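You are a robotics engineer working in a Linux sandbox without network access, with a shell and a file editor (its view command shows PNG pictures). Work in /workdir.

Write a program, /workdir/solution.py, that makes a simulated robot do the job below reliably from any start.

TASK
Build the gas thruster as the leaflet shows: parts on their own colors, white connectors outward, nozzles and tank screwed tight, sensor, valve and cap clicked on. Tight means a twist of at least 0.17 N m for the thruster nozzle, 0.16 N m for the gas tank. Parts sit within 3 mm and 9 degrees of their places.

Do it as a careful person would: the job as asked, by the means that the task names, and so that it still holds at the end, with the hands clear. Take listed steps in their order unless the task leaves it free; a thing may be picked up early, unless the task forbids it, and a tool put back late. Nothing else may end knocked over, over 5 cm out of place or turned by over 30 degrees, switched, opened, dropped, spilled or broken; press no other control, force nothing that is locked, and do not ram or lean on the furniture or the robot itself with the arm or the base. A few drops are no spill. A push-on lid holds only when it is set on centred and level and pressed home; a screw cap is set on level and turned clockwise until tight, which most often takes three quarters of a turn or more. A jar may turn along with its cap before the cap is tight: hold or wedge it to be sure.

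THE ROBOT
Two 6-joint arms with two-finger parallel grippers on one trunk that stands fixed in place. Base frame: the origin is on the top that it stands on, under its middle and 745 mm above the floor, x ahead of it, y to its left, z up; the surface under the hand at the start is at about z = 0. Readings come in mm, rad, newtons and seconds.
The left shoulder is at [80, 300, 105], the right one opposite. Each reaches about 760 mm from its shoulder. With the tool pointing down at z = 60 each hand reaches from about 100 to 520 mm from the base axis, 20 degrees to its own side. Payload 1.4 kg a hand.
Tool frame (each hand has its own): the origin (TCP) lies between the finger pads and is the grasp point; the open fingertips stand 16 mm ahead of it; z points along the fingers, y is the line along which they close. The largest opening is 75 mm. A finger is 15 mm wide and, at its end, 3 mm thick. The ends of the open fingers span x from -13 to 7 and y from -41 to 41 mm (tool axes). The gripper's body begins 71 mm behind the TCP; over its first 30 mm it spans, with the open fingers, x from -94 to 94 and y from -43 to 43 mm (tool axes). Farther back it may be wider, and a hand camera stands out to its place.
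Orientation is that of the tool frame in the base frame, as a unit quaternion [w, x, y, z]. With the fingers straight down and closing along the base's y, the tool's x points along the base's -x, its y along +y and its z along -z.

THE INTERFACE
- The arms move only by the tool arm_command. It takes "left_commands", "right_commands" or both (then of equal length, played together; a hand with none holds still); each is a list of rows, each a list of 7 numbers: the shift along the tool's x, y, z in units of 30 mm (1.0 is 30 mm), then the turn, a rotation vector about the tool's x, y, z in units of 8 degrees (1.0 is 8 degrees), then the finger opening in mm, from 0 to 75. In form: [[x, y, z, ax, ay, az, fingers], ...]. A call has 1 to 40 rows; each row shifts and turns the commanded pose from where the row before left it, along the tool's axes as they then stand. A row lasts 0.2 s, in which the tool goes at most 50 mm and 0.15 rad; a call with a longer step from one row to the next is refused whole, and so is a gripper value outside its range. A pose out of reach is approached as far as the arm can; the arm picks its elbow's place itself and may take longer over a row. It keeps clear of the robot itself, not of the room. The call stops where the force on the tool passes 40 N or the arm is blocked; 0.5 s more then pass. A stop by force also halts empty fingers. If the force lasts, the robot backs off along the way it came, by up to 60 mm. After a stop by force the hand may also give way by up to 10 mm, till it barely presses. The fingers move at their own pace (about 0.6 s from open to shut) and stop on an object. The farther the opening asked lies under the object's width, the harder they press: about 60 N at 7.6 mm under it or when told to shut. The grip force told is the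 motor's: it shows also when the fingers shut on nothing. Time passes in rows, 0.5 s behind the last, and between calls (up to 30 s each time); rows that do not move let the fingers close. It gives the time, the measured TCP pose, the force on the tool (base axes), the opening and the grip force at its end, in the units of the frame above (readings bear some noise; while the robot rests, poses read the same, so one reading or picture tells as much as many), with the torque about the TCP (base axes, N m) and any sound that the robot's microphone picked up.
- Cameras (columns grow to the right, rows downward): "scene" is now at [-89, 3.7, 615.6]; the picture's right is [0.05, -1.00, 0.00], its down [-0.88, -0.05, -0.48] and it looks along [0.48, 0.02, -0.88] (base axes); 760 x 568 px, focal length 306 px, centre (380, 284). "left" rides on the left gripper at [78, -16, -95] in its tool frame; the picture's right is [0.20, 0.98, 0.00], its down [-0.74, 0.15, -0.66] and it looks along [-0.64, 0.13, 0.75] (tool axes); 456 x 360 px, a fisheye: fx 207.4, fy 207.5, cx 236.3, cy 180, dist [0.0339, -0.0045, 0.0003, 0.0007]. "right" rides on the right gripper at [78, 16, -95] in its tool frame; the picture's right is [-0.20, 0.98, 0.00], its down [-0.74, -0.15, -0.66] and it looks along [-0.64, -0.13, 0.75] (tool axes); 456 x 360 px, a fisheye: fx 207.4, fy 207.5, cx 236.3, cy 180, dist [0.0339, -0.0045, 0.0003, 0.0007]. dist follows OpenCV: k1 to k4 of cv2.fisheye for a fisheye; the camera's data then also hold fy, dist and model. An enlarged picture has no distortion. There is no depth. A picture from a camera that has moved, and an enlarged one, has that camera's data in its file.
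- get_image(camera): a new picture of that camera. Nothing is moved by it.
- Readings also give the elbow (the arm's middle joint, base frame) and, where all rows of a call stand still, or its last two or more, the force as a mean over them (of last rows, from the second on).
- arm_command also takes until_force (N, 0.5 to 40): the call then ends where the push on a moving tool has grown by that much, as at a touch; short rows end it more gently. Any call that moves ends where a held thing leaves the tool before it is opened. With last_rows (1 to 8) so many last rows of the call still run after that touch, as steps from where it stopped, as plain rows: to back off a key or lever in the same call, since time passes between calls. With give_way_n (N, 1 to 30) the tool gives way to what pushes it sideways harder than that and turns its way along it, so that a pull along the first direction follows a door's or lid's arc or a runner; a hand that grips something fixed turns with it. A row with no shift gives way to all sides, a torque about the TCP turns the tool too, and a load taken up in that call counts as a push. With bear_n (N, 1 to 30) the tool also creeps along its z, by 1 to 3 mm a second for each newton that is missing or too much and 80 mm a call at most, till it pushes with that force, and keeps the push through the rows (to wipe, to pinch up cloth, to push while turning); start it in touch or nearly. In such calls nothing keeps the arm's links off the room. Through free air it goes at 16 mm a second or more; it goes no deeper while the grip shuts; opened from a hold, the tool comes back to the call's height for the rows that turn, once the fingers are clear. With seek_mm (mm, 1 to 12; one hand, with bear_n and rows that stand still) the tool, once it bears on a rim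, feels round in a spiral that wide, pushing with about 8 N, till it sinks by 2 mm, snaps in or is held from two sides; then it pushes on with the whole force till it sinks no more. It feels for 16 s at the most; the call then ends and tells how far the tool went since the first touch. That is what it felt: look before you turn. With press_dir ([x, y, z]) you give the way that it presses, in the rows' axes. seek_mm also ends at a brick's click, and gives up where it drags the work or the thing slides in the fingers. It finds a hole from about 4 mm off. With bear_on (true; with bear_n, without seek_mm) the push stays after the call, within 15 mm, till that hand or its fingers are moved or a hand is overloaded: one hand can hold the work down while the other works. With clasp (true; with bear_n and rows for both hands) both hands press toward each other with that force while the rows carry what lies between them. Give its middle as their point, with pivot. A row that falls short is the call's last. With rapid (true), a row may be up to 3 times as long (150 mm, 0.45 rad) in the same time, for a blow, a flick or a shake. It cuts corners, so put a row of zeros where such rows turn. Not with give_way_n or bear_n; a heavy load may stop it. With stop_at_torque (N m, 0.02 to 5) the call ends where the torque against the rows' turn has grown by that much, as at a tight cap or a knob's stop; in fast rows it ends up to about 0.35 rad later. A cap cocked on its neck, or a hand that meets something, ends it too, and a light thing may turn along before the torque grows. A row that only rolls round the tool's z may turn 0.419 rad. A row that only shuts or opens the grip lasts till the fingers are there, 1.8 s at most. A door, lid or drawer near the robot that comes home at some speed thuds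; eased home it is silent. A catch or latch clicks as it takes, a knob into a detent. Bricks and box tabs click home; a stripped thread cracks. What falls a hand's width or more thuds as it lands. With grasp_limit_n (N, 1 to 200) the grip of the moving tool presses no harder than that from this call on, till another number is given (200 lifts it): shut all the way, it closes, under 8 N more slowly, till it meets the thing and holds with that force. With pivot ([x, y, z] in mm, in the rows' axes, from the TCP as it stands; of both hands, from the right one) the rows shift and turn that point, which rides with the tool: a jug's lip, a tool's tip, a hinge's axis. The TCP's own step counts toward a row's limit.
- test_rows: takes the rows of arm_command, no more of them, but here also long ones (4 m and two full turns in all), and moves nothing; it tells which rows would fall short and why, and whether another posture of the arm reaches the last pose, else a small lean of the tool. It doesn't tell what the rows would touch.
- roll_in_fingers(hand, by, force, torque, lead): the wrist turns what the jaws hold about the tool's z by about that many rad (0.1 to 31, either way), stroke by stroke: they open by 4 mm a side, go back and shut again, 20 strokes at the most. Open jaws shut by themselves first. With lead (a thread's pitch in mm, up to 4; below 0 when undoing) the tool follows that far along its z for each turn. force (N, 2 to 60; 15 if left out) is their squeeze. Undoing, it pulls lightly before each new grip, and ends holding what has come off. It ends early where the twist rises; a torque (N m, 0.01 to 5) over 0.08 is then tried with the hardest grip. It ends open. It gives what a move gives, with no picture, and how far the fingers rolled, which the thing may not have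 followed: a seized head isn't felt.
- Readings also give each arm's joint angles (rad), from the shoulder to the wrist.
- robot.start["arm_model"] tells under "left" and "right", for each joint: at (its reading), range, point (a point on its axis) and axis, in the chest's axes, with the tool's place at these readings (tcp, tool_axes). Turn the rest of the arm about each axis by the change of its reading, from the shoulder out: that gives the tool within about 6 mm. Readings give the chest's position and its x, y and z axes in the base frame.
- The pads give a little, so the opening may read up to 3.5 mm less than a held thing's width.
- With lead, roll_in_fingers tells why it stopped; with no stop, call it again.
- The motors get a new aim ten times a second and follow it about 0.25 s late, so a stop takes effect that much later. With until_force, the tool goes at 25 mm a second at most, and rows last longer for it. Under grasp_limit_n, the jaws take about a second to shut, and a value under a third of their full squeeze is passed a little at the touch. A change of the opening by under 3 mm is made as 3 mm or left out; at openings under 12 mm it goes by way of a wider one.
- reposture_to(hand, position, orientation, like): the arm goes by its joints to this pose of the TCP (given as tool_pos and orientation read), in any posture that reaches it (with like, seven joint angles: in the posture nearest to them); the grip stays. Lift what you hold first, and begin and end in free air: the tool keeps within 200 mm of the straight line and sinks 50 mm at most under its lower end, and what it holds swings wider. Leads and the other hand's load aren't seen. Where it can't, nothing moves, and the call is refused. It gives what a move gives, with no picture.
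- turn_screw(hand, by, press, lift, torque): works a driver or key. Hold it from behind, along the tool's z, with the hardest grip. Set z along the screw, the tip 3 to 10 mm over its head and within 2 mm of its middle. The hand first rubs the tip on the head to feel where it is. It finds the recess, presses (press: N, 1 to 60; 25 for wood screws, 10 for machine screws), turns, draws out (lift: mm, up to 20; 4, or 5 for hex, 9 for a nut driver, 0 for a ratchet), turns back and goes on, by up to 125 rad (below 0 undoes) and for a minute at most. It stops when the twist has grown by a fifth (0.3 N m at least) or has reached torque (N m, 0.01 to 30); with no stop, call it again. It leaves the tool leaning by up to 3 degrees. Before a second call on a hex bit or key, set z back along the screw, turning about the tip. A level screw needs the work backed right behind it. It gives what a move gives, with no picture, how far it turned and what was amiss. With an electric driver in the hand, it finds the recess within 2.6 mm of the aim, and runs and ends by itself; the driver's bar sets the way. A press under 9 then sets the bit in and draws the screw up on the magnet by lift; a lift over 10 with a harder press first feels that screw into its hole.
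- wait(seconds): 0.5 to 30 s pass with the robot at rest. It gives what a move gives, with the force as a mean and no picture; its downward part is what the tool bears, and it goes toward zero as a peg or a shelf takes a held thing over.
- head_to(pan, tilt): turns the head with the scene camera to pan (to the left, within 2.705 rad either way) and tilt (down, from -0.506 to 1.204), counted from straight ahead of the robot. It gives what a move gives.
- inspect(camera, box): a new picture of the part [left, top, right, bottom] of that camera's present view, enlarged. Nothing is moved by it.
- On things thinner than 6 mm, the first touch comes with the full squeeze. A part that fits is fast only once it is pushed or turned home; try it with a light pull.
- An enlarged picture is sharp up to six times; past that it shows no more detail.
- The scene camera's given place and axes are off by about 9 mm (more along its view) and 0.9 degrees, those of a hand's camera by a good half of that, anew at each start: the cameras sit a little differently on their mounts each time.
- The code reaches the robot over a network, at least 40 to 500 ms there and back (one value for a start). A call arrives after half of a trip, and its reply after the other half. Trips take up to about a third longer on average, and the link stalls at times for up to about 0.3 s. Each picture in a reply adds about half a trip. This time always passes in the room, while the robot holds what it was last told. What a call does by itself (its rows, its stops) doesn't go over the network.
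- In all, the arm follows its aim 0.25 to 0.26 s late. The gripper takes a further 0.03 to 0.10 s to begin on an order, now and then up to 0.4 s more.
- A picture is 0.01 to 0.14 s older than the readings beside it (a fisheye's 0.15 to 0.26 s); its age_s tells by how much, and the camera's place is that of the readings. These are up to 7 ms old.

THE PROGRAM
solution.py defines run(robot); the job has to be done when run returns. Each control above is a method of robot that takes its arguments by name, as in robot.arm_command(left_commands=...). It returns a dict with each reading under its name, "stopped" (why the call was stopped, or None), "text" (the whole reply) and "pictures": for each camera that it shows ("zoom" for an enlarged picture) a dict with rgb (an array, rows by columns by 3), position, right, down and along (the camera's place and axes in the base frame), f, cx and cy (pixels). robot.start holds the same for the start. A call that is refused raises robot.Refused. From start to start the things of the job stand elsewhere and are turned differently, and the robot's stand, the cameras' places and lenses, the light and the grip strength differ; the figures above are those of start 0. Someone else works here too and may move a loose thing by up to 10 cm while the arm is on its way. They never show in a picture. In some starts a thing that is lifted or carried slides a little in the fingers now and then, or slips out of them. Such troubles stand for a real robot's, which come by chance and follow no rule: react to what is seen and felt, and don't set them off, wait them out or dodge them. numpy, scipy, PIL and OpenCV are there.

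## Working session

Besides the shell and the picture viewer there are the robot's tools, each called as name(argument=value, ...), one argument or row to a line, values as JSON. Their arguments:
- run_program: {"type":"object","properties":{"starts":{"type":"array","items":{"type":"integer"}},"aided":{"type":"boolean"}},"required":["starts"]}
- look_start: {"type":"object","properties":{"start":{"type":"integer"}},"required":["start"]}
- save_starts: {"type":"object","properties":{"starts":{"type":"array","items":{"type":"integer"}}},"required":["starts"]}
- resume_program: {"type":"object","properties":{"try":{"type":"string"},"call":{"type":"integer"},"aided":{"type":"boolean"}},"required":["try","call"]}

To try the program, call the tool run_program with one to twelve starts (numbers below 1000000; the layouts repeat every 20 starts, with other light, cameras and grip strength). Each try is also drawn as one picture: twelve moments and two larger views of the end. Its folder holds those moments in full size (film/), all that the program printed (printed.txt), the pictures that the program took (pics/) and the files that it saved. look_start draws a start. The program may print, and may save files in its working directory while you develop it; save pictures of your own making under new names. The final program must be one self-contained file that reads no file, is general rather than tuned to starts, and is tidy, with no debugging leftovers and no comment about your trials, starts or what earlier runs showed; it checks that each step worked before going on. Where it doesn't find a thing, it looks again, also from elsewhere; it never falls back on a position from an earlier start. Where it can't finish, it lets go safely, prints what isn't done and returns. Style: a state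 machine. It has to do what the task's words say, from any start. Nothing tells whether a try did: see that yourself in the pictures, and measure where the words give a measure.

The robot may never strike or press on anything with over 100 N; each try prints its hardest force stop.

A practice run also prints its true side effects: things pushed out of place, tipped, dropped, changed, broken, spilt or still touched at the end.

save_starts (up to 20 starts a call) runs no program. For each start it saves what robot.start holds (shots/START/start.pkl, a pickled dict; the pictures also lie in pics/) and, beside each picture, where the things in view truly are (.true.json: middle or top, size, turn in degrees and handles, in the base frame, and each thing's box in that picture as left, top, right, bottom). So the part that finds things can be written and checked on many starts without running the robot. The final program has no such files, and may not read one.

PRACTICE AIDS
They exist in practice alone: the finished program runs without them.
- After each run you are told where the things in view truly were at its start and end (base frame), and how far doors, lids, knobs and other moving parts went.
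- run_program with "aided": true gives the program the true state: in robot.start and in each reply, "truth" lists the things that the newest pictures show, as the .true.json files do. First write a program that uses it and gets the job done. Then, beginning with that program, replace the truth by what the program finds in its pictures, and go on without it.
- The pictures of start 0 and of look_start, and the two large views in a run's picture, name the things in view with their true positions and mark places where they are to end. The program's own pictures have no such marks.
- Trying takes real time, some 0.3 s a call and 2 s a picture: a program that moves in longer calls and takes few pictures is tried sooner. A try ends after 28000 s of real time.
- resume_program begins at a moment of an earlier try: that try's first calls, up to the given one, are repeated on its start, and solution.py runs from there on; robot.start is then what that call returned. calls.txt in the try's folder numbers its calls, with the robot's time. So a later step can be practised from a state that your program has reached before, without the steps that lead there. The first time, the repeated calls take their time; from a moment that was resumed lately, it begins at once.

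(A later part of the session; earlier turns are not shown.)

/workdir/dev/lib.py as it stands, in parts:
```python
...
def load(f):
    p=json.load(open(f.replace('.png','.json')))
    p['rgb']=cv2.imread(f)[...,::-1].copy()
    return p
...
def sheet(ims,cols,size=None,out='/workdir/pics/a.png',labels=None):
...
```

```bash
cd /workdir && cat src/80_planning.py
```

```text
# ---------------------------------------------------------------- planning

TOOL_DOWN = pose(matrix=np.diag([-1.0, 1.0, -1.0]))
SPINS = 24  # ways round a round part that are tried
TILT_STEP = 9
TRANSIT = np.array([0.0, -0.1, 1.6, 1.05, math.pi / 2, 0.0])
PARKED = np.array([0.0, -0.4, 1.9, 1.2, math.pi / 2, 0.0])
STROKE_COST = 5.0  # the most that a pose within a screwing stroke may cost
LEG_COST = 5.0  # of setting a part down and taking it anew


@dataclass(frozen=True)
class Grasp:
    """The tool at a part. Angles are in degrees; with a tilt above 0 the camera sinks."""
    kind: Kind
    level: float
    depth: float
    tilt: int
    spin: int
    slant: int = 0  # by so much the closing fingers turn a coil

    @property
    def across(self):
        """Whether the fingers close on a coil's connector."""
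        return not self.kind.round and self.spin % 180 != 0

    @property
    def width(self):
        return 33 if self.across else self.kind.width

    @property
    def opening(self):
        return self.width + 12 + abs(self.slant) // 4

    @property
    def point(self):
        return np.array([4.5 * self.across, 0, self.level])

    def frame(self):
        return (upright(*self.point, math.radians(self.spin + self.slant)) @ TOOL_DOWN
                @ pose(matrix=rotation((0, -math.radians(self.tilt), 0))) @ pose((0, 0, -self.depth)))

    def family(self, lean=0):
        """Grasps of one family hold a part alike."""
        return self.level, self.depth, (self.tilt + lean) % 360, 0 if self.kind.round else self.spin


@functools.cache
def grasps_for(kind, purpose):
    """The grasps with which to "take", "set" down or "fit" a kind of part."""
    spins = range(0, 360, 360 // SPINS if kind.round else 90)
    if purpose == "fit":
        choices = kind.levels[:1], [PADS], range(-36, 46, TILT_STEP), spins
    else:
        slants = (0, -20, 20) if purpose == "take" and not kind.round else (0,)
        choices = kind.levels, [PADS, TIPS], range(-180, 180, TILT_STEP), spins, slants
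    return [Grasp(kind, *choice) for choice in itertools.product(*choices)]


@dataclass
class Hold:
    """An arm's way to hold a part at a place."""
    arm: Arm
    grasp: Grasp
    place: np.ndarray
    way: np.ndarray  # the shift that takes the fingers clear
    cost: float
    seat: Seat = None
    stroke: float = 0.0  # how far the part can be turned clockwise from there

    @property
    def tool(self):
        return self.place @ self.grasp.frame

    @property
    def opening(self):
        return self.grasp.opening - (4 if self.seat else 0)


def find_holds(world, kind, place, purpose, part=None, seat=None):
    """The best hold of each arm and family at a place, which may be that of a part or a seat."""
    grasps = grasps_for(kind, purpose)
    tools = place @ np.array([grasp.frame for grasp in grasps])
    openings = np.array([grasp.opening - (4 if seat else 0) for grasp in grasps])
    usable = (np.abs(tools[:, 2, 1]) < 0.12) & (tools[:, 2, 2] < -0.5)
    top = carry(place, (0, 0, kind.height / 2))[2] + max(kind.height, kind.width) / 2
    ways = 8 * UP - tools[:, :3, 2] * np.minimum(top - tools[:, 2, 3:] + 26, 70)
    if seat:
        ways[:] = max(seat.entry, kind.height - kind.levels[0] + 22) * UP
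    tilts, holds = np.degrees(np.arccos(np.clip(-tools[:, 2, 2], -1, 1))), {}
    for arm in world.rig.arms:
        if np.linalg.norm(place[:3, 3] - arm.chain.foot) > 790:
            continue
        costs, obstacles = np.full(len(grasps), np.inf), world.obstacles(arm, [part])
        for opening in set(openings[usable]):
            group = usable & (openings == opening)
            costs[group] = rate_ways(arm, tools[group], ways[group], opening, obstacles)
        for index in np.flatnonzero(np.isfinite(costs)):
            grasp, stroke = grasps[index], 0
            cost = costs[index] + (tilts[index] / (12 if seat else 30)) ** 1.5 + 2 * grasp.across
            cost += 0.5 * (grasp.level != kind.levels[0]) + 2 * (grasp.depth != PADS) + 3 * (grasp.slant != 0)
            cost += 6 * sum(np.all(np.abs(difference(tools[index], snag)) < spread(12, 12)) for snag in world.snags)
            if seat and seat.pitch:
                ahead = costs[index - index % SPINS + (index - np.arange(1, 15)) % SPINS]
                stroke = int(np.argmin(np.append(ahead < STROKE_COST, False)))
                cost += 16 / stroke + np.mean(ahead[:stroke]) / 2 if stroke > 1 else np.inf
            key = (arm, grasp.family())
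            if cost < (holds[key].cost if key in holds else np.inf):
                holds[key] = Hold(arm, grasp, place, ways[index], cost, seat, stroke * math.tau / SPINS)
    return holds


def rate_ways(arm, tools, ways, opening, obstacles):
    """What it costs to move the tool from each pose along its way; infinite where it cannot."""
    costs, live = np.zeros(len(tools)), np.arange(len(tools))
    for part in (0, 1, 0.5):
        poses = tools[live].copy()
        poses[:, :3, 3] += part * ways[live]
        joints, room = arm.solve(poses)
        live, joints, room = live[room > 0.07], joints[room > 0.07], room[room > 0.07]
        if len(live) == 0:
            break
        gap = gaps(arm, joints, opening, obstacles)
        cost = 0.08 / room + 0.3 * np.maximum(1.1 - joints[:, 2], 0) / (joints[:, 2] - 0.2) * 4
        cost += 3 * np.exp(-np.maximum(gap[:, 1:], 0) / 5).sum(1) + 0.05 * joints[:, 5] ** 2
        costs[live] = np.maximum(costs[live], cost)
        live = live[gap.min(1) > 1.5]
    result = np.full(len(tools), np.inf)
    result[live] = costs[live]
    return result


def free_spots(world):
    """Clear spots on the table that suit the one arm, the other and both."""
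    feet = np.array([arm.chain.foot for arm in world.rig.arms])
    points = np.array([(x, y, 10.0) for x in range(100, 640, 30) for y in range(-630, 640, 30)])
    points = points[world.covers(points, 0)]
    bulks = world.fixtures + world.clutter + [bulk.at(thing.frame) for thing in world.things
                                              for bulk in thing.kind.bulks]
    room = np.min([bulk.distance(points) for bulk in bulks], 0)
    points, room = points[room > 50], room[room > 50]
    awkward = np.abs(np.linalg.norm(points[:, None] - feet, axis=-1) - 400) ** 2 / 300
    spots = []
    for scores in (np.minimum(room, 130) - part for part in (awkward.max(1), *awkward.T) for _ in range(2)):
        for spot in spots:
            scores[np.linalg.norm(points - spot, axis=1) < 90] = -np.inf
        if np.isfinite(scores).any():
            spots.append(points[np.argmax(scores)])
    return spots


@dataclass
class Leg:
    """A part's next journey: how it is taken, and how it is then fitted or set down."""
    part: Thing
    take: Hold
    leave: Hold
    cost: float = 0.0
    tries: int = 0  # at entering the seat
    spin: int = None  # the side from which the part counts as held

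    def adopt(self, hold):
        """A round part is alike from all sides, so let it count as held from the side that a hold has."""
        if self.part.kind.round:
            turn = (self.take.grasp.spin if self.spin is None else self.spin) - hold.grasp.spin
            hold.arm.grip, self.spin = hold.arm.grip @ upright(0, 0, 0, math.radians(turn)), hold.grasp.spin


def plan_leg(world, seats):
    """The first leg of the cheapest way to bring a part to one of these seats."""
    takes, onward = {}, {}
    for seat in seats:
        ends = onward.setdefault(seat.kind, {})
        for key, hold in find_holds(world, seat.kind, world.manifold.frame @ seat.home, "fit", seat=seat).items():
            ends[key] = min(ends.get(key, (np.inf,)), (hold.cost, hold), key=lambda end: end[0])
    for part in world.parts:
        if part.kind in onward and part.seat is None:
            takes[part] = find_holds(world, part.kind, part.frame, "take", part)

    def cheapest():
        legs = [Leg(part, hold, onward[part.kind][key][1], hold.cost + onward[part.kind][key][0])
                for part, holds in takes.items() for key, hold in holds.items() if key in onward[part.kind]]
        return min(legs, key=lambda leg: leg.cost, default=Leg(None, None, None, np.inf))

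    for lying in (False, True):
        for kind, ends in onward.items():
            least = min((cost for cost, _ in ends.values()), default=np.inf)
            if cheapest().cost > least + LEG_COST + (30 if lying else 4):
                extend_by_stops(find_stops(world, kind, lying), ends)
    if cheapest().part is None:
        raise Trouble(f"no way is found to bring a {seats[0].kind.name} to its place")
    return cheapest()


def plan_regrip(world, part, seat):
    """How to take hold again of a part that is on its seat."""
    holds = find_holds(world, part.kind, part.frame, "fit", part, seat)
    if not holds:
        raise Trouble(f"the {part.kind.name} cannot be gripped on its seat")
    hold = min(holds.values(), key=lambda one: one.cost)
    return Leg(part, hold, hold)


def plan_stop(world, leg):
    """Where to set down the part of a leg that cannot be gone on with."""
    key = leg.take.arm, leg.take.grasp.family()
    holds = [stop[key] for stop in find_stops(world, leg.part.kind, False) if key in stop]
    return min(holds, key=lambda hold: hold.cost, default=leg.take)


def find_stops(world, kind, lying):
    """For places where a part may be set down, maybe also on its side, the holds that it has there."""
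    rests = [np.eye(4)] + lying * resting_poses(kind)[2:4]
    return [find_holds(world, kind, upright(spot[0], spot[1], 0, yaw) @ rest, "set")
            for spot in free_spots(world) for rest in rests
            for yaw in np.arange(1 if kind.round and rest[2, 2] > 0.7 else 6) * math.tau / 6]


def extend_by_stops(stops, onward):
    """Add the holds that lead on by way of setting the part down."""
    for _ in range(3):
        for holds in stops:
            rest = LEG_COST + min((hold.cost + onward[key][0] for key, hold in holds.items() if key in onward),
                                  default=np.inf)
            for hold, lean in itertools.product(holds.values(), (0, -TILT_STEP, TILT_STEP)):
                key, cost = (hold.arm, hold.grasp.family(lean)), hold.cost + rest + 3 * (lean != 0)
                if cost < onward.get(key, (np.inf,))[0]:
                    onward[key] = cost, hold


def rows_between(arm, first, last):
    """Postures from one to the other, close enough for a row each, easing in and out."""
    probes = first + np.linspace(0, 1, 9)[:, None] * (last - first)
    tools = arm.chain.forward(probes)[0]
    twists = np.array([difference(after, before) for before, after in zip(tools, tools[1:])])
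    rows = 8 * max(np.linalg.norm(twists[:, :3], axis=1).max() / 38,
                   np.linalg.norm(twists[:, 3:], axis=1).max() / 0.135, 0.01)
    speeds = np.array([0.5, *np.ones(max(0, math.ceil(rows) - 1)), 0.5])
    return first + (np.cumsum(speeds) / speeds.sum())[:, None] * (last - first)


def escapes(arm, joints):
    """Postures that lie higher and nearer to the arm's foot than this one."""
    tool = arm.forward(joints)[0]
    outward = unit((tool[:3, 3] - arm.chain.foot) * (1, 1, 0))
    poses = [nudged(tool, np.concatenate([rise * UP - back * outward, lean * np.cross(outward, UP)]))
             for rise, back, lean in ((30, 0, 0), (65, 0, 0), (105, 0, 0), (40, 30, 0.1), (75, 40, 0.25),
                                      (120, 20, 0.4), (110, 110, 0.1), (70, 150, -0.15), (60, -40, 0))]
    postures, room = arm.solve(poses)
    raised = [[joints[0], shoulder, *TRANSIT[2:5], joints[5]] for shoulder in (-0.1, -0.45)]
    return [joints, *postures[room > 0.05], *np.array(raised)]


def plan_path(world, arm, goal):
    """Postures, one a row, that take the arm and its load to the goal clear of everything."""
    obstacles, load = world.obstacles(arm), load_balls(arm)
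    opening = max(arm.opening, arm.reading("finger_gap"))
    start = arm.joints
    ends = arm.forward(np.array([start, goal]))[0][:, :3, 3]
    end_gaps = gaps(arm, np.array([start, goal]), opening, obstacles, load)

    def is_free(first, last, margin):
        postures = rows_between(arm, first, last)
        postures = np.vstack([postures, (postures + np.vstack([first, postures[:-1]])) / 2])
        away = np.linalg.norm(arm.forward(postures)[0][:, None, :3, 3] - ends, axis=-1)
        needed = np.minimum((end_gaps - 1.5 + away[..., None] / 8).min(1), margin)
        needed[:, 1] = np.minimum(needed[:, 1], 4)
        return (gaps(arm, postures, opening, obstacles, load) >= needed).all()

    for margin in (28, 18, 9):
        if is_free(start, goal, margin):
            return rows_between(arm, start, goal)
        outs = [way for way in escapes(arm, start) if is_free(start, way, margin)]
        ins = [way for way in escapes(arm, goal) if is_free(way, goal, margin)]
        routes = [[start, out, back, goal] for out in outs for back in ins]
        for route in sorted(routes, key=lambda stops: np.abs(np.diff(stops, axis=0)[:, :5]).sum()):
            if is_free(route[1], route[2], margin):
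                return np.vstack([rows_between(arm, first, last) for first, last in zip(route, route[1:])
                                  if first is not last])
    raise Trouble(f"the {arm.name} arm finds no clear way")


def viewpoints(world, arm, count):
    """Postures, as unlike each other as may be, from which the hand's camera sees the manifold."""
    centre = world.manifold.centre
    toward = centre - arm.chain.foot
    poses = []
    for turn, reach, tilt, lean, roll in itertools.product(
            (-0.6, -0.3, 0, 0.3, 0.6), (190, 260, 330, 400, 470), (0, 0.35, 0.7), (-0.3, 0, 0.3),
            (-1.5, -0.7, 0, 0.7, 1.5)):
        bearing = math.atan2(toward[1], toward[0]) + turn
        frame = upright(*(arm.chain.foot + reach * heading(bearing))[:2], 135, bearing) @ TOOL_DOWN
        poses.append(frame @ pose(matrix=rotation((0, -tilt, 0)) @ rotation((lean, 0, 0)) @ rotation((0, 0, roll))))
    poses = np.array(poses)
    cameras = poses @ arm.mount
    local = np.einsum("nij,ni->nj", cameras[:, :3, :3], centre - cameras[:, :3, 3])
    distance, pixels = np.linalg.norm(local, axis=1), arm.lens.project(local)
    rim = 207 * 75 / distance
    seen = (np.abs(pixels[:, 0] - 236) + rim < 170) & (pixels[:, 1] - rim > 20) & (pixels[:, 1] + rim < 205)
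    seen &= world.covers(poses[:, :3, 3], 40)
    joints, room = arm.solve(poses[seen])
    joints, distance = joints[room > 0.1], distance[seen][room > 0.1]
    clear = gaps(arm, joints, arm.opening, world.obstacles(arm), horizon=40)
    clear = (clear[:, 2:].min(1) > 30) & (clear[:, 1] > 10)
    joints, distance = joints[clear], distance[clear]
    joints = joints[distance < max(330, np.sort(distance)[:25].max())]
    chosen = [joints[np.argmin(distance[distance < max(330, np.sort(distance)[:25].max())])]]
    while len(chosen) < count:
        apart = np.linalg.norm((joints[:, None] - chosen) * (2, 1, 1, 1, 2, 0.7), axis=-1).min(1)
        chosen.append(joints[np.argmax(apart)])
    return [chosen[0], *sorted(chosen[1:], key=lambda posture: posture[5])]
```

```bash
cd /workdir && cat src/85_handling.py src/87_fitting.py src/90_job.py
```

```text
# ---------------------------------------------------------------- handling

TOUCH = 3.0  # mm by which the aim lies under the tool when it bears lightly on something


def go(world, arm, posture):
    """Take the arm to a posture by a clear way."""
    arm.move(plan_path(world, arm, posture), rest=2)
    arm.aim_known = False
    if np.abs(arm.joints - posture).max() > 0.06:
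        raise Trouble(f"the {arm.name} arm fell short")


def travel(world, arm, tool):
    joints, room = arm.solve([tool])
    if room[0] < 0:
        raise Trouble(f"the {arm.name} arm cannot reach that far")
    go(world, arm, joints[0])


def park(world, arm, swing=None):
    """Fold the arm up over its foot, turned outward by swing or about as it stands."""
    posture = PARKED.copy()
    outward = np.sign(arm.chain.foot[1]) * arm.chain.axes[0, 2]
    posture[0] = outward * (np.clip(outward * arm.joints[0], 0, 1.5) if swing is None else swing)
    if np.abs(arm.joints - posture).max() > 0.06:
        go(world, arm, posture)


def calibrate(world, arm):
    """Learn an arm's errors from looks at the manifold; gives how many of them saw it."""
    seen = 0
    for posture in viewpoints(world, arm, 8):
        try:
            go(world, arm, posture)
            check(world, arm, world.manifold, *((40, 4) if seen < 1 else (20, 2)))
            seen += 1
        except Trouble:
            continue
    return seen


def close_on(arm, part, grasp):
    """Shut the fingers on a part; they square it and centre it between them."""
    arm.set_fingers(0)
    if not grasp.width - 5 < arm.reading("finger_gap") < grasp.width + 2:
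        raise Lost(part, "did not come between the fingers")
    grip = inverse(arm.tool) @ part.frame @ pose(grasp.point)
    closing = grip[:3, :3] @ heading(math.radians(grasp.spin + 90))
    grip = nudged(grip, np.array([0, -grip[1, 3], 0, *np.cross(closing, (0, 1, 0))]))
    arm.load, arm.grip = part, grip @ pose(-grasp.point)


def take(world, part, hold):
    """Go to a part and grip it."""
    arm = hold.arm
    arm.opening = hold.opening
    travel(world, arm, shifted(hold.tool, hold.way))
    check(world, arm, world.manifold if hold.seat else part, 12)
    tool = part.frame @ hold.grasp.frame
    if arm.distance(shifted(tool, hold.way)) > 3:
        arm.slide(shifted(tool, hold.way))
    arm.slide(shifted(tool, 0.3 * hold.way))
    arm.slide(tool, 4.0)
    arm.settle(tool)
    if arm.distance(tool) > 4:
        raise Lost(part, "or something by it is in the way of the fingers")
    close_on(arm, part, hold.grasp)


def lift(world, arm, way):
    """Raise the load from the table: straight up, or the way that the hand came if that is clearer."""
    tool, obstacles = arm.tool, world.obstacles(arm)

    def clearance(shift):
        joints, room = arm.solve([shifted(tool, part * shift) for part in (0.3, 0.6, 1)])
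        return gaps(arm, joints, arm.reading("finger_gap"), obstacles, load_balls(arm), 12)[:, 1:].min() \
            if room.min() > 0.04 else -np.inf

    way = max(50 * UP, 30 * UP + way / 2, way, key=clearance)
    arm.slide(shifted(tool, 8 * UP), 4.0)
    arm.slide(shifted(tool, way), 10.0, rest=2)


def let_go(arm, opening):
    """Stop bearing on the load and open the fingers."""
    arm.take_aim()
    arm.load = None
    arm.set_fingers(opening)


def withdraw(arm):
    """Draw the hand back from whatever is near its fingers, as far as the arm can."""
    tool = arm.tool
    for way in (-50 * tool[:3, 2] + 15 * UP, -30 * tool[:3, 2]):
        if tool[2, 3] < 150 and arm.solve([shifted(tool, way)])[1][0] > 0.02:
            return arm.slide(shifted(tool, way))


def foot_offset(arm, target):
    """Where the load's foot is, from where it would be with the tool at the target."""
    return ((arm.tool - target) @ arm.grip)[:3, 3]


def sink(arm, target, bottom, first=11):
    """Lower the load straight down until it rests, or to bottom; gives its height over the target."""
    for step in itertools.chain([first], itertools.repeat(11, 8)):
        aimed = foot_offset(arm, target)[2] + arm.lead[2]
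        drop = min(step, aimed - bottom)
        if drop < 0.5:
            break
        arm.nudge(*[np.array([0, 0, -part, 0, 0, 0]) for part in np.linspace(0, drop, math.ceil(drop / 3) + 1)[1:]])
        if arm.lead[2] < -TOUCH:
            break
    return foot_offset(arm, target)[2]


def set_down(world, hold):
    """Stand or lay the load on the table at a hold's place."""
    arm, part = hold.arm, hold.arm.load
    lowest = carry(hold.tool @ arm.grip, part_balls(part.kind)[:, :3])[:, 2].min() - 2
    tool = shifted(hold.tool, -lowest * UP)
    travel(world, arm, shifted(tool, hold.way))
    arm.slide(shifted(tool, 5 * UP), 6.0)
    sink(arm, tool, -9)
    shift = (arm.tool @ arm.grip - hold.place)[:3, 3] * (1, 1, 0)
    let_go(arm, hold.opening)
    part.put(shifted(hold.place, shift), 3.0)
    arm.slide(shifted(arm.tool, hold.way), rest=2)
    check(world, arm, part, 10)


# ---------------------------------------------------------------- fitting

CLICK_FORCES = (11, 17, 23, 28, 32)  # N
THREAD = 4 * math.tau  # from the first bite until a nozzle or the tank is tight
FINE_TURN = math.radians(7)
RESISTING, TIGHT = 0.18, 0.31  # N m as it is read, which is with up to 0.11 of the joints' friction


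def seated_tool(arm, manifold, seat):
    return manifold @ seat.home @ inverse(arm.grip)


def line_up(world, arm, seat):
    """Hold the load over its seat and look at both; gives the tool's pose with the load at home."""
    for _ in range(3):
        check_load(arm)
        target = seated_tool(arm, check(world, arm, world.manifold, 12), seat)
        if arm.distance(shifted(target, seat.entry * UP)) < 6:
            break
        arm.slide(shifted(target, seat.entry * UP), rest=2)
    return target


def wiggle(arm, target, reach):
    """Bear lightly and lead the load to and fro across the target, so that it drops into place."""
    middle = np.array([*-(foot_offset(arm, target) + arm.lead[:3])[:2], -TOUCH - arm.lead[2]])
    corners = [middle, *(middle + reach * heading(reach + 2.42 * index) for index in range(7)), middle]
    arm.nudge(*[np.array([*point, 0, 0, 0]) for first, last in zip(corners, corners[1:])
                for point in np.linspace(first, last, 4)[1:]])


def enter(world, arm, seat):
    """Lower the load onto its stem or stud, or into its bore, as far as it goes freely."""
    target = line_up(world, arm, seat)
    hover = shifted(target, (seat.guide + 3.5) * UP)
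    arm.slide(hover, 4.0)
    arm.settle(hover, 0.6, 3)
    height, reach = sink(arm, target, seat.loose - 7, first=8), 7.0
    while height > seat.loose + 2.5:
        if seat.loose and not seat.pitch and reach > 8:
            break
        if reach > 10:
            if height < seat.loose + 4:
                break
            raise Trouble(f"the {seat.kind.name} sticks {height:.0f} mm over its seat")
        wiggle(arm, target, reach)
        if foot_offset(arm, target)[2] < height - 1.3:
            target = shifted(target, foot_offset(arm, target) * (1, 1, 0))
            height, reach = sink(arm, target, seat.loose - 7), 7.0
        else:
            reach += 1.0


def comes_off(arm):
    """Try the load with a light pull; if it follows, it stays lifted."""
    arm.take_aim()
    tool, joints = arm.tool, arm.joints
    arm.slide(shifted(tool, 6 * UP), 2.0, rest=1)
    if arm.tool[2, 3] > tool[2, 3] + 3:
        return True
    arm.ease_to(joints)
    return False


def click(arm):
    """Press the load home, harder by degrees, until it is heard to snap."""
    joints, foot = arm.joints, arm.load.frame[:3, 3]
    for force in CLICK_FORCES:
        reply = arm.ease_to(joints + arm.yielding(foot, force), rest=2)
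        snapped = "snap" in str(reply.get("heard"))
        if snapped or reply["stopped"]:
            break
    arm.take_aim()
    if not snapped:
        raise Trouble(f"the {arm.load.kind.name} does not click")


class Stroke:
    """The tool's way clockwise round the axis of the part that it holds."""

    def __init__(self, arm, hold):
        self.arm, self.part, self.length, self.pitch = arm, arm.load, hold.stroke, hold.seat.pitch
        self.axis, self.start = self.part.frame[:3, 3], shifted(arm.tool, -self.drop)
        self.swept = 0.0

    @property
    def drop(self):
        return -self.pitch * min(self.part.screwed, THREAD) / math.tau * UP

    def postures(self, angle, depth=0.0):
        turns = np.linspace(self.swept, angle, math.ceil(abs(angle - self.swept) / 0.14 + 1e-3) + 1)[1:]
        return self.arm.trace([pose(self.axis + self.drop - depth * UP) @ upright(0, 0, 0, -turn)
                               @ pose(-self.axis) @ self.start for turn in turns])

    def advance(self, step, depth=0.0, force=0.0):
        """Turn the part on, aiming some mm too deep or bearing down with a force; gives the twist."""
        angle = min(self.swept + step, self.length + 0.5 * FINE_TURN)
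        postures = self.postures(angle, depth) + self.arm.yielding(self.axis, force)
        if np.abs(postures[0] - self.arm.aim)[:5].max() > 0.04:
            self.arm.ease_to(self.arm.joints + self.arm.yielding(self.axis, force))
        self.arm.move(postures, rest=2 * (force > 0))
        swept = angle + wrap(-yaw_of(self.arm.tool @ inverse(self.start)) - angle)
        self.part.screwed, self.swept = self.part.screwed + swept - self.swept, swept
        return self.arm.reading("wrist_torque")[2]

    def begin_again(self, hold):
        """Open the fingers, turn back and grip anew."""
        let_go(self.arm, hold.opening)
        self.arm.move(self.postures(0.0))
        self.swept = 0.0
        close_on(self.arm, self.part, hold.grasp)


def screw(arm, hold):
    """Turn the load down its thread: by whole strokes at first, then in steps until it holds fast.

    Toward the end the hand bears down, so that the manifold does not turn along."""
    arm.take_aim()
    part, stroke, firm = arm.load, Stroke(arm, hold), 0
    force = 3.0 if part.kind is TANK else 9.0
    while part.screwed < THREAD + 1.5 * math.tau:
        left = THREAD - part.screwed
        if stroke.swept > stroke.length - FINE_TURN:
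            stroke.begin_again(hold)
        elif part.screwed < 2:
            stroke.advance(stroke.length, depth=7)
            if part.screwed >= 2 and comes_off(arm):
                raise Trouble(f"the thread of the {part.kind.name} does not take")
        elif left > 1.2 * math.tau:
            stroke.advance(stroke.length, depth=2)
        else:
            twist = stroke.advance(0.7 * FINE_TURN if firm else max(left / 5, FINE_TURN), force=force)
            firm = firm + (1 if twist > TIGHT else 0.1) if twist > RESISTING else 0
            if firm >= 2:
                return
    raise Trouble(f"the {part.kind.name} does not come tight")


# ---------------------------------------------------------------- the job

PATIENCE = 14  # troubles in a row after which the job is given up


class Job:
    """The state machine. Each state is a method that does one thing and returns the next state."""

    def __init__(self, robot):
        self.world = World(Rig(robot))
        self.steps = leaflet_steps()  # the seats that are still to be done
        self.begun = None  # a part that is on its seat but not yet home, with that seat
        self.leg, self.calibrated = None, set()
        self.trouble, self.troubles = None, 0

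    def run(self):
        state = self.look_round
        while state:
            try:
                state = state()
            except Trouble as trouble:
                print(f"Trouble: {trouble}.")
                self.trouble, self.troubles = trouble, self.troubles + 1
                state = self.recover if self.troubles < PATIENCE else self.give_up

    @property
    def arm(self):
        return self.leg.take.arm

    def look_round(self):
        self.leg = None
        for arm in self.world.rig.arms:
            park(self.world, arm)
        survey(self.world, [seat.kind for step in self.steps for seat in step])
        return self.choose if self.steps else self.finish

    def choose(self):
        self.leg = plan_regrip(self.world, *self.begun) if self.begun else plan_leg(self.world, self.steps[0])
        return self.fetch if self.arm in self.calibrated else self.learn_arm

    def learn_arm(self):
        if calibrate(self.world, self.arm) < 5:
            raise Lost(self.world.manifold, f"is not seen well by the {self.arm.name} hand")
        self.calibrated.add(self.arm)
        return self.look_round

    def fetch(self):
        leg, arm = self.leg, self.arm
        take(self.world, leg.part, leg.take)
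        if self.begun:
            return self.lift_off if comes_off(arm) else self.fasten
        lift(self.world, arm, leg.take.way)
        check_load(arm)
        return self.carry if leg.leave.seat else self.set_aside

    def set_aside(self):
        self.leg.adopt(self.leg.leave)
        set_down(self.world, self.leg.leave)
        return self.look_round

    def carry(self):
        seat = self.leg.leave.seat
        self.leg.adopt(self.leg.leave)
        travel(self.world, self.arm, shifted(seated_tool(self.arm, self.world.manifold.frame, seat), seat.entry * UP))
        return self.insert

    def insert(self):
        seat, part = self.leg.leave.seat, self.leg.part
        self.leg.tries += 1
        enter(self.world, self.arm, seat)
        part.seat, part.screwed, self.begun = shifted(seat.home, seat.loose * UP), 0.0, (part, seat)
        return self.fasten

    def fasten(self):
        part, seat = self.begun
        if seat.pitch:
            screw(self.arm, self.leg.leave)
        elif seat.loose:
            click(self.arm)
        part.seat = seat.home
        let_go(self.arm, self.leg.leave.opening)
        self.arm.slide(shifted(self.arm.tool, self.leg.leave.way), rest=2)
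        return self.verify

    def verify(self):
        part, seat = self.begun
        off = check_seat(self.world, self.arm, part, seat)
        if np.linalg.norm(off[:3]) > 2.2 or np.linalg.norm(off[3:]) > math.radians(7):
            raise Trouble(f"the {part.kind.name} is not home")
        self.steps[0].remove(seat)
        self.steps = [step for step in self.steps if step]
        self.begun, self.troubles = None, 0
        return self.look_round

    def lift_off(self):
        """Take the load up from its seat, to try anew."""
        seat, part = self.leg.leave.seat, self.leg.part
        part.seat, self.begun = None, None
        height = foot_offset(self.arm, seated_tool(self.arm, self.world.manifold.frame, seat))[2]
        self.arm.slide(shifted(self.arm.tool, max(seat.entry - height, 0) * UP), 4.0, rest=2)
        self.world.manifold.loosen(4)
        return self.insert if self.leg.tries < 3 else self.put_back

    def put_back(self):
        """Set the load down on the table, to take it anew."""
        self.world.snags.append(self.leg.leave.tool)
        hold = plan_stop(self.world, self.leg)
        self.leg.adopt(hold)
        set_down(self.world, hold)
        return self.look_round

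    def recover(self):
        """After a trouble: see what the hand holds, and get it clear."""
        leg, lost = self.leg, getattr(self.trouble, "thing", None)
        if leg is None:
            return self.look_round
        arm = self.arm
        arm.take_aim()
        if lost is leg.part:
            arm.load = None
            if not self.begun:
                self.world.parts.remove(lost)
        if arm.load and self.begun and not comes_off(arm):
            let_go(arm, leg.leave.opening)
        if arm.load:
            over_seat = leg.leave.seat and leg.tries and lost is None
            return self.lift_off if over_seat else self.put_back
        self.leg = None
        self.world.snags.append(leg.take.tool)
        arm.set_fingers(max(leg.take.opening, arm.reading("finger_gap") + 6))
        withdraw(arm)
        return self.look_round

    def finish(self):
        print("The thruster is built.")

    def give_up(self):
        print("Not done:", ", ".join(seat.kind.name for step in self.steps for seat in step))


def run(robot):
    Job(robot).run()
```

```bash
cd /workdir && for f in mk.sh lib.py aid.py trace.py stub.py short.py rec.py tiles.py s0.py p0.py mont.py; do echo "### $f"; cat dev/$f; done
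```

```text
### mk.sh
#!/bin/bash
cd /workdir; cat src/*.py "$@" > solution.py && (cd /tmp && python3 -c "import sys; sys.path.insert(0,'/workdir'); import solution" ) && wc -l solution.py
### lib.py
import glob,sys,json,pickle,os
for _f in sorted(glob.glob('/workdir/src/*.py')): exec(compile(open(_f).read(),_f,'exec'))
np.set_printoptions(precision=2,suppress=True,linewidth=170)
def load(f):
    p=json.load(open(f.replace('.png','.json')))
    p['rgb']=cv2.imread(f)[...,::-1].copy()
    return p
def overlay(pic,items,S=2,blockers=()):
    im=cv2.resize(np.clip(pic.rgb,0,255).astype(np.uint8),None,fx=S,fy=S,interpolation=cv2.INTER_CUBIC)
    for shape,frame in items:
        P,N,C,u,st=pic.trace(shape,frame,blockers)
        if len(u)==0: continue
        off,s=find_edges(pic,u,unit(st),C,3)
        for a,o,k in zip(u,off,s):
            cv2.circle(im,tuple(np.int32(a*S)),1,(255,0,255) if abs(o)<1.2 and k>.015 else (0,255,255),-1)
    return im
def sheet(ims,cols,size=None,out='/workdir/pics/a.png',labels=None):
    size=size or max(ims[0].shape[:2]); rows=(len(ims)+cols-1)//cols
    h=max(int(im.shape[0]*size/max(im.shape[:2])) for im in ims)
    W=np.zeros((rows*h,cols*size,3),np.uint8)
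    for k,im in enumerate(ims):
        s=size/max(im.shape[:2]); im=cv2.resize(im,(int(im.shape[1]*s),int(im.shape[0]*s)),interpolation=cv2.INTER_AREA)
        if labels: cv2.putText(im,str(labels[k]),(3,14),0,.5,(255,255,0),1)
        W[(k//cols)*h:,(k%cols)*size:][:im.shape[0],:im.shape[1]]=im
    cv2.imwrite(out,W[...,::-1])
### aid.py

# ======== dev only
np.set_printoptions(precision=2,suppress=True,linewidth=170)
TRUE={'thruster manifold':MANIFOLD,'blue valve coil':BLUE_COIL,'green valve coil':GREEN_COIL,'bronze filter':FILTER,'heater collar':COLLAR,'thruster nozzle':NOZZLE,'gas tank':TANK,'pressure sensor':SENSOR,'relief valve':VALVE,'fill port cap':CAP}
def true_frame(t):
    a=np.radians(t['yaw']); c=np.array(t['centre'],float)
    if 'coil' in t['name']: c=c-4.5*heading(a)
    return upright(c[0],c[1],t['foot_top_z'][0],a)
def fill_world(world,truth):
    for t in truth:
        if t['name'] in TRUE:
            th=Thing(world,TRUE[t['name']],true_frame(t),1.0)
            if th.kind is MANIFOLD: world.manifold=th
            else: world.parts.append(th); world.seen.append(th.centre)
        if t['name']=='leaflet' and t['size'][0]>400 and abs(t['centre'][1])<500 and t['centre'][0]>300:
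            a=np.radians(t['yaw']+90); F=upright(*(np.array(t['centre'])-96.5*heading(a))[:2],0,a)
            world.fixtures+=[b.at(F) for b in LEAFLET.bulks]
### trace.py

# ======== dev tracing
import pickle, json, time as _time
np.set_printoptions(precision=2,suppress=True,linewidth=170)
_LOG=open('log.txt','w'); _N=[0]; _RIG=[None]; _DEPTH=[0]
def say(*a):
    r=_RIG[0]; print('[%d %.0fs]'%(_N[0],r.readings['time_s'] if r else 0)+' '*_DEPTH[0],*a,file=_LOG,flush=True)
_call=Rig.call
def _traced(self,name,**k):
    _RIG[0]=self; _N[0]+=1
    r=_call(self,name,**k)
    if 'truth' in r:
        self.truth=r['truth']
        if r.get('pictures'): json.dump(r['truth'],open('t_%04d.json'%_N[0],'w'))
    extra={a:b for a,b in r.items() if not a.startswith(('left','right','chest','head','stopped in')) and 'of its own' not in a and a not in('pictures','truth','text','time_s','stopped')}
    extra.pop('taken',0); extra.pop('stops so far',0)
    if r.get('stopped') or extra:
        say('   *',name,{a:b for a,b in k.items() if not a.endswith('commands')},str(r.get('stopped'))[:150],extra)
    self.last=r
    return r
Rig.call=_traced
def _overlay(pic,shape,frame,blockers,tag):
    im=np.clip(pic.rgb,0,255).astype(np.uint8).copy()
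    P,N,C,u,st=pic.trace(shape,frame,blockers)
    if len(u):
        off,s=find_edges(pic,u,unit(st),C,3)
        for a,o,k in zip(u,off,s): cv2.circle(im,tuple(np.int32(a)),1,(255,0,255) if abs(o)<1.2 and k>.015 else (0,255,255),-1)
    cv2.putText(im,tag,(3,14),0,.5,(255,255,0),1)
    cv2.imwrite('o_%04d.jpg'%_N[0],im[...,::-1])
_fit=fit
def fit(pics,shape,frame,dev,blockers=(),*a,**k):
    f=_fit(pics,shape,frame,dev,blockers,*a,**k)
    if getattr(fit,'n',-1)!=_N[0] or f.support*min(f.count,60)>fit.last.support*min(fit.last.count,60):
        if pics[0].camera.name!='scene': _overlay(pics[0],shape,f.frame,blockers,'%d s%.2f n%d'%(_N[0],f.support,f.count))
        fit.last=f; fit.n=_N[0]
    return f
def tw(t): return np.r_[t[:3],np.degrees(t[3:])]
def _sn(): return 's%.2f n%d'%(fit.last.support,fit.last.count) if hasattr(fit,'last') else ''
def _wrap(name,after=None,before=None):
    f=globals()[name]
    def g(*a,**k):
        b=before(*a,**k) if before else None
        _DEPTH[0]+=1
        try: r=f(*a,**k)
        except Trouble as e: _DEPTH[0]-=1; say(name,'FAILED:',e,_sn() if 'check' in name else ''); raise
        _DEPTH[0]-=1
        if after: say(name,*after(r,b,*a,**k))
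        return r
    globals()[name]=g
def hs(h): return f'{h.arm.name[0]} tilt{h.grasp.tilt} lev{h.grasp.level} spin{h.grasp.spin}'+(' across' if h.grasp.across else '')+(' slant' if h.grasp.slant else '')+(' tips' if h.grasp.depth!=PADS else '')+(f' stroke{np.degrees(h.stroke):.0f}' if h.stroke else '')+f' at{h.place[:2,3].round()} c{h.cost:.1f}'
def _FT(arm): return 'F',np.array(arm.reading('wrist_force')),'Tz',arm.reading('wrist_torque')[2]
_wrap('check',lambda r,b,world,arm,thing,*a,**k:(arm.name[0],thing.kind.name,_sn(),'moved',tw(difference(thing.frame,b))[[0,1,5]],'local',tw(difference(r,thing.frame))),lambda world,arm,thing,*a,**k:thing.frame)
_wrap('check_load',lambda r,b,arm:(arm.load.kind.name,_sn(),'gap',arm.reading('finger_gap'),'change',tw(difference(arm.grip,b))),lambda arm:arm.grip)
_wrap('check_seat',lambda r,b,*a:(_sn(),tw(r)))
_wrap('close_on',lambda r,b,arm,part,grasp:('gap',arm.reading('finger_gap'),'grip vs plan',tw(difference(arm.grip,inverse(grasp.frame)))[:3]))
_wrap('sink',lambda r,b,arm,target,bottom,*a,**k:('to',bottom,a,k,'calls',_N[0]-b,'foot',foot_offset(arm,target),'lead',arm.lead[:3],*_FT(arm)),lambda *a,**k:_N[0])
_wrap('wiggle',lambda r,b,arm,target,reach:(reach,'foot',foot_offset(arm,target),'lead',arm.lead[:3]))
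_wrap('comes_off',lambda r,b,arm:(r,(arm.tool-b)[:3,3]),lambda arm:arm.tool)
_wrap('click',lambda r,b,arm:('calls',_N[0]-b),lambda arm:_N[0])
_adv=Stroke.advance
def _advance(self,step,**k):
    b=self.arm.tool; s=self.swept; r=_adv(self,step,**k)
    say('  turn %.0f/%.0f total %.0f'%(np.degrees(self.swept-s),np.degrees(step),np.degrees(self.part.screwed)),'moved',(self.arm.tool-b)[:3,3],'lag %.1f'%np.degrees(self.arm.lead[5]),*_FT(self.arm)); return r
Stroke.advance=_advance
for _n in ('plan_leg','plan_regrip'): _wrap(_n,lambda r,b,*a:('%.1fs'%(_time.process_time()-b),r.part.kind.name,hs(r.take),'->',hs(r.leave),'SEAT' if r.leave.seat else 'STOP'),lambda *a:_time.process_time())
_ease=Arm.ease_to
def _ease_to(self,aim,rest=0):
    b=self.tool; r=_ease(self,aim,rest)
    if rest: say('  ease moved',tw(difference(self.tool,b)),'lead',self.lead[:3],*_FT(self))
    return r
Arm.ease_to=_ease_to
_take_aim=Arm.take_aim
def _take_aim_(self):
    b=self.tool; _take_aim(self); d=tw(difference(self.tool,b))
    if np.abs(d[:3]).max()>2.5: say('  take_aim moved',d,*_FT(self))
Arm.take_aim=_take_aim_
def _state(n):
    f=getattr(Job,n)
    def g(self):
        say('==',n.upper())
        try: return f(self)
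        except Trouble as e: say('TROUBLE',e); raise
    g.__name__=n; setattr(Job,n,g)
for _n,_f in list(vars(Job).items()):
    if callable(_f) and _n not in('run','__init__') and _f.__code__.co_argcount==1 and _f.__code__.co_name==_n: _state(_n)
### stub.py

def tiles(world):
    head=world.rig.head
    for row in (0,1):
        for col in range(4):
            c=head.lens.project(carry(inverse(head.view),[300,0,0]))+((col-1.5)*165,(row-0.5)*120-5)
            head.zoom(c,71)
def survey(world,wanted):
    rig=world.rig
    if world.manifold is None:
        for swing in (1.5,0):
            tiles(world)
            T=rig.call('get_image',camera='scene')['truth']
            if swing==1.5: fill_world(world,T)
            if swing==0: break
            for arm in rig.arms: park(world,arm,swing)
            T=rig.call('get_image',camera='scene')['truth']; _update(world,T)
        world.manifold.put(shifted(world.manifold.frame,(5,-4,0)),8)
        for arm in rig.arms: park(world,arm,0.0)
    _update(world,rig.call('get_image',camera='scene')['truth'])
def _update(world,T):
    M=world.manifold.frame
    for t in T:
        k=TRUE.get(t['name'])
        if k is None: continue
        F=true_frame(t)
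        if k is MANIFOLD:
            say('true manifold off',tw(difference(F,M))[[0,1,5]])
            if np.linalg.norm((F-M)[:3,3])>20: world.manifold.put(F,8)
            continue
        if F[2,3]>8: continue
        same=[p for p in world.parts if p.kind is k and p.seat is None]
        if any(np.linalg.norm((p.centre-t['centre'])[:2])<14 for p in same): continue
        if t['tilt']>20:
            say('LYING',t); continue
        say('new',t['name'],t['centre'])
        others=[np.array(u['centre']) for u in T if u['name']==t['name']]
        gone=[p for p in same if all(np.linalg.norm((p.centre-c)[:2])>14 for c in others) and np.linalg.norm((p.centre-t['centre'])[:2])<125]
        if gone: gone[0].put(F,4)
        else: world.parts.append(Thing(world,k,F,4))
### short.py

_init=Job.__init__
def _short(self,robot):
    _init(self,robot); self.pick=True
Job.__init__=_short
_verify=Job.verify
def _verify_(self):
    part,seat=self.begun; r=_verify(self)
    if not seat.kind.round:
        self.steps=[s for s in self.steps if s[0].kind.round]
        self.steps[0]=[s for s in self.steps[0] if np.allclose(s.home[:2,3],seat.home[:2,3])]
    return r
Job.verify=_verify_
### rec.py

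# ======== dev: record all tiles
import pickle
def run(robot):
    rig=Rig(robot); world=World(rig); fill_world(world,robot.start['truth']); out=[]
    def strip(r): return {k:v for k,v in r.items() if k!='text'}
    side=rig.arms[0] if world.manifold.centre[1]>0 else rig.arms[1]
    for view,(a,b) in enumerate(((0,0),(1.5,0))):
        for arm in rig.arms: park(world,arm,a if arm is side else b)
        r=rig.call('get_image',camera='scene'); pic=rig.head.develop(r['pictures']['scene']); rec={'whole':strip(r),'tiles':[]}
        grid=np.array([(x,y,0) for x in range(-200,900,20) for y in range(-1000,1000,20)],float)
        grid=grid[np.linalg.norm(grid-world.manifold.centre,axis=1)<560]
        u=pic.project(grid)
        for cx in np.linspace(95,665,5):
            for cy in np.linspace(71,497,5):
                if (np.abs(u-(cx,cy))<(72,54)).all(1).sum()>12:
                    r=rig.call('inspect',camera='scene',box=[int(cx-95),int(cy-71),int(cx+95),int(cy+71)])
                    rec['tiles'].append({'pictures':r['pictures']})
        out.append(rec)
    pickle.dump({'start':strip(robot.start),'views':out},open('rec.pkl','wb'))
### tiles.py
exec(open('/workdir/dev/lib.py').read()); exec(open('/workdir/dev/aid.py').read())
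def tile_sets():
    for d in sorted(glob.glob('/workdir/runs/01[89]_*')+glob.glob('/workdir/runs/02[01]_*')):
        fs=[f for f in sorted(glob.glob(d+'/pics/0[012]*_zoom.png')) if cv2.imread(f).shape[1]==760]
        T={}
        for f in sorted(glob.glob(d+'/t_00[0-3]*.json'))[:19]:
            for t in json.load(open(f)): T.setdefault((t['name'],tuple(t['centre'])),t)
        yield d,fs,list(T.values())
### s0.py
exec(open('/workdir/dev/tiles.py').read())
import time
def leaf_true(T):
    for t in T:
        if t['name']=='leaflet' and t['size'][0]>400 and abs(t['centre'][1])<500 and t['centre'][0]>300:
            a=np.radians(t['yaw']+90); return upright(*(np.array(t['centre'])-96.5*heading(a))[:2],0,a)
def cases():
    for s in range(20):
        yield s,Picture(load(f'shots/{s}/pics/000_scene.png')),json.load(open(f'shots/{s}/pics/000_scene.true.json'))['things']
    for d in sorted(glob.glob('runs/022_*')):
        R=pickle.load(open(d+'/rec.pkl','rb'))
        for v in R['views']: yield d[-2:],Picture(v['whole']['pictures']['scene']),R['start']['truth']
def tw(t): return np.r_[t[:2],np.degrees(t[5])].round(1)
if __name__=='__main__':
  for s,p,T in cases():
    t=time.time(); f=find_leaflet(p); t1=time.time(); L=leaf_true(T)
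    M=[true_frame(t) for t in T if t['name']=='thruster manifold'][0]
    g=guess_manifold(p)
    print(s,'leaf %.2f'%find_leaflet.score,f and (tw(difference(f.frame,L)) if L is not None else f.frame[:2,3].round()),'%.1fs'%(t1-t),'| man',[round(float(a),1) for a,_ in g],tw(difference(g[0][1],M)),'%.1fs'%(time.time()-t1),flush=True)
### p0.py
exec(open('/workdir/dev/lib.py').read()); exec(open('/workdir/dev/aid.py').read())
import time
def offline(s):
    class R: start=pickle.load(open(f'shots/{s}/start.pkl','rb'))
    rig=Rig(R); w=World(rig); T=json.load(open(f'shots/{s}/pics/000_scene.true.json'))['things']
    fill_world(w,T); return w
def set_offline(a,q):
    T=a.chain.forward(q)[0]; x,y,z,ww=Rotation.from_matrix(T[:3,:3]).as_quat()
    a.rig.readings={**a.rig.readings,a.name+'_tool_pos':T[:3,3],a.name+'_orientation':[ww,x,y,z],a.name+'_joint angles':np.insert(q,2,0)}
def park_offline(w):
    for a in w.rig.arms: set_offline(a,PARKED)
def hs(h): return f'{h.arm.name[0]}{h.grasp.tilt}'+('x' if h.grasp.across else '')+('s' if h.grasp.slant else '')+('t' if h.grasp.depth!=PADS else '')+(f'/{np.degrees(h.stroke):.0f}' if h.stroke else '')
def simulate(w,steps):
    out=[]
    for step in steps:
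        n=0
        while step:
            for k in {x.kind for x in step}:
                if not any(p.kind is k and p.seat is None for p in w.parts): step[:]=[x for x in step if x.kind is not k]; out.append('absent '+k.name)
            if not step: break
            try: leg=plan_leg(w,step)
            except Trouble as e: out.append('NONE:'+step[0].kind.name); step.pop(0); continue
            out.append(f'{leg.part.kind.name[:2]}:{hs(leg.take)}'+('' if leg.leave.seat else '>'+('LIE' if leg.leave.place[2,2]<.7 else 'SET'))+(f'/{np.degrees(leg.leave.stroke):.0f}' if leg.leave.stroke else '')+f'({leg.cost:.0f})')
            if leg.leave.seat: leg.part.seat=leg.leave.seat.home; step.remove(leg.leave.seat); n=0
            else:
                leg.part.put(leg.leave.place,1); n+=1
                if n>4: out.append('LOOP'); step.pop(0); n=0
    return out
if __name__=='__main__':
  for s in map(int,sys.argv[1:]):
    w=offline(s); park_offline(w); t=time.time()
    out=simulate(w,leaflet_steps()); print(s,'%.0fs'%(time.time()-t),*out,flush=True)
### mont.py
import sys,glob
from PIL import Image, ImageDraw
def mont(fs,out,cols=4,size=456):
    rows=(len(fs)+cols-1)//cols
    W=Image.new('RGB',(size*cols,size*rows))
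    for k,f in enumerate(fs):
        im=Image.open(f).convert('RGB'); s=size/max(im.size); im=im.resize((int(im.width*s),int(im.height*s)),Image.LANCZOS)
        ImageDraw.Draw(im).text((3,3),'/'.join(f.split('/')[-1:]),fill=(255,0,255))
        W.paste(im,((k%cols)*size,(k//cols)*size))
    W.save(out)
if __name__=='__main__':
    mont(sys.argv[3:],'/workdir/pics/a.png',int(sys.argv[1]),int(sys.argv[2]))
```

```bash
cd /workdir && ls runs | tail -20 && cat > dev/v0.py <<'EOF'
exec(open('/workdir/dev/lib.py').read())
ims=[];lab=[]
for d in sorted(glob.glob('runs/022_*'))[:6]:
    R=pickle.load(open(d+'/rec.pkl','rb'))
    for v in R['views']:
        ims.append(np.uint8(v['whole']['pictures']['scene']['rgb'])); lab.append(d[-2:]+' %d tiles'%len(v['tiles']))
sheet(ims,4,500,labels=lab)
R=pickle.load(open(sorted(glob.glob('runs/022_*'))[0]+'/rec.pkl','rb'))
for t in R['start']['truth']: print(t)
print(R['views'][0]['whole'].keys()); print({k:v for k,v in R['views'][0]['tiles'][0]['pictures']['zoom'].items() if k!='rgb'},R['views'][0]['tiles'][0]['pictures']['zoom']['rgb'].shape)
EOF
python3 dev/v0.py | cut -c1-330
```

```text
019_start6
019_start7
019_start8
020_start10
020_start9
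021_start1
021_start3
021_start4
022_start22
022_start23
022_start25
022_start26
022_start30
022_start31
022_start32
022_start33
022_start35
022_start36
022_start38
022_start39
{'name': 'thruster manifold', 'centre': [204.0, 79.0, 24.0], 'size': [160.0, 130.0, 47.0], 'yaw': -66.0, 'tilt': 0, 'foot_top_z': [0.0, 47.0]}
{'name': 'blue valve coil', 'centre': [323.0, 559.0, 12.0], 'size': [33.0, 24.0, 24.0], 'yaw': -114.0, 'tilt': 0, 'foot_top_z': [0.0, 24.0]}
{'name': 'blue valve coil', 'centre': [414.0, 204.0, 12.0], 'size': [33.0, 24.0, 24.0], 'yaw': -179.0, 'tilt': 0, 'foot_top_z': [0.0, 24.0]}
{'name': 'green valve coil', 'centre': [233.0, 278.0, 12.0], 'size': [33.0, 24.0, 24.0], 'yaw': 72.0, 'tilt': 0, 'foot_top_z': [0.0, 24.0]}
{'name': 'green valve coil', 'centre': [451.0, 275.0, 12.0], 'size': [33.0, 24.0, 24.0], 'yaw': -115.0, 'tilt': 0, 'foot_top_z': [0.0, 24.0]}
{'name': 'bronze filter', 'centre': [188.0, 290.0, 18.0], 'size': [12.0, 12.0, 36.0], 'yaw': 141.0, 'tilt': 0, 'foot_top_z': [0.0, 36.0]}
{'name': 'heater collar', 'centre': [258.0, -155.0, 14.0], 'size': [56.0, 56.0, 28.0], 'yaw': -143.0, 'tilt': 0, 'foot_top_z': [0.0, 28.0]}
{'name': 'thruster nozzle', 'centre': [380.0, 585.0, 17.0], 'size': [24.0, 24.0, 34.0], 'yaw': -153.0, 'tilt': 0, 'foot_top_z': [0.0, 34.0]}
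{'name': 'thruster nozzle', 'centre': [412.0, 407.0, 17.0], 'size': [24.0, 24.0, 34.0], 'yaw': 130.0, 'tilt': 0, 'foot_top_z': [0.0, 34.0]}
{'name': 'thruster nozzle', 'centre': [337.0, 113.0, 17.0], 'size': [24.0, 24.0, 34.0], 'yaw': -19.0, 'tilt': 0, 'foot_top_z': [0.0, 34.0]}
{'name': 'thruster nozzle', 'centre': [352.0, 222.0, 17.0], 'size': [24.0, 24.0, 34.0], 'yaw': -8.0, 'tilt': 0, 'foot_top_z': [0.0, 34.0]}
{'name': 'gas tank', 'centre': [499.0, -139.0, 49.0], 'size': [56.0, 56.0, 98.0], 'yaw': -149.0, 'tilt': 0, 'foot_top_z': [0.0, 98.0]}
{'name': 'pressure sensor', 'centre': [339.0, 359.0, 17.0], 'size': [18.0, 18.0, 33.0], 'yaw': 7.0, 'tilt': 0, 'foot_top_z': [0.0, 33.0]}
{'name': 'relief valve', 'centre': [405.0, 106.0, 14.0], 'size': [18.0, 18.0, 28.0], 'yaw': 107.0, 'tilt': 0, 'foot_top_z': [0.0, 28.0]}
{'name': 'fill port cap', 'centre': [415.0, 49.0, 10.0], 'size': [18.0, 18.0, 19.0], 'yaw': 128.0, 'tilt': 0, 'foot_top_z': [0.0, 19.0]}
{'name': 'leaflet', 'centre': [629.0, 170.0, 133.0], 'size': [420.0, 193.0, 265.0], 'yaw': -90.0, 'tilt': 0, 'foot_top_z': [0.0, 265.0]}
dict_keys(['stopped', 'taken', 'truth', 'pictures'])
{'position': array([-92.9,  28.3, 617.3]), 'right': array([ 0.39, -0.92,  0.  ]), 'down': array([-0.8 , -0.34, -0.5 ]), 'along': array([ 0.46,  0.19, -0.87]), 'f': 1407.7, 'cx': 1520.0, 'cy': 284.0, 'age_s': 0.036} (568, 760, 3)
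```

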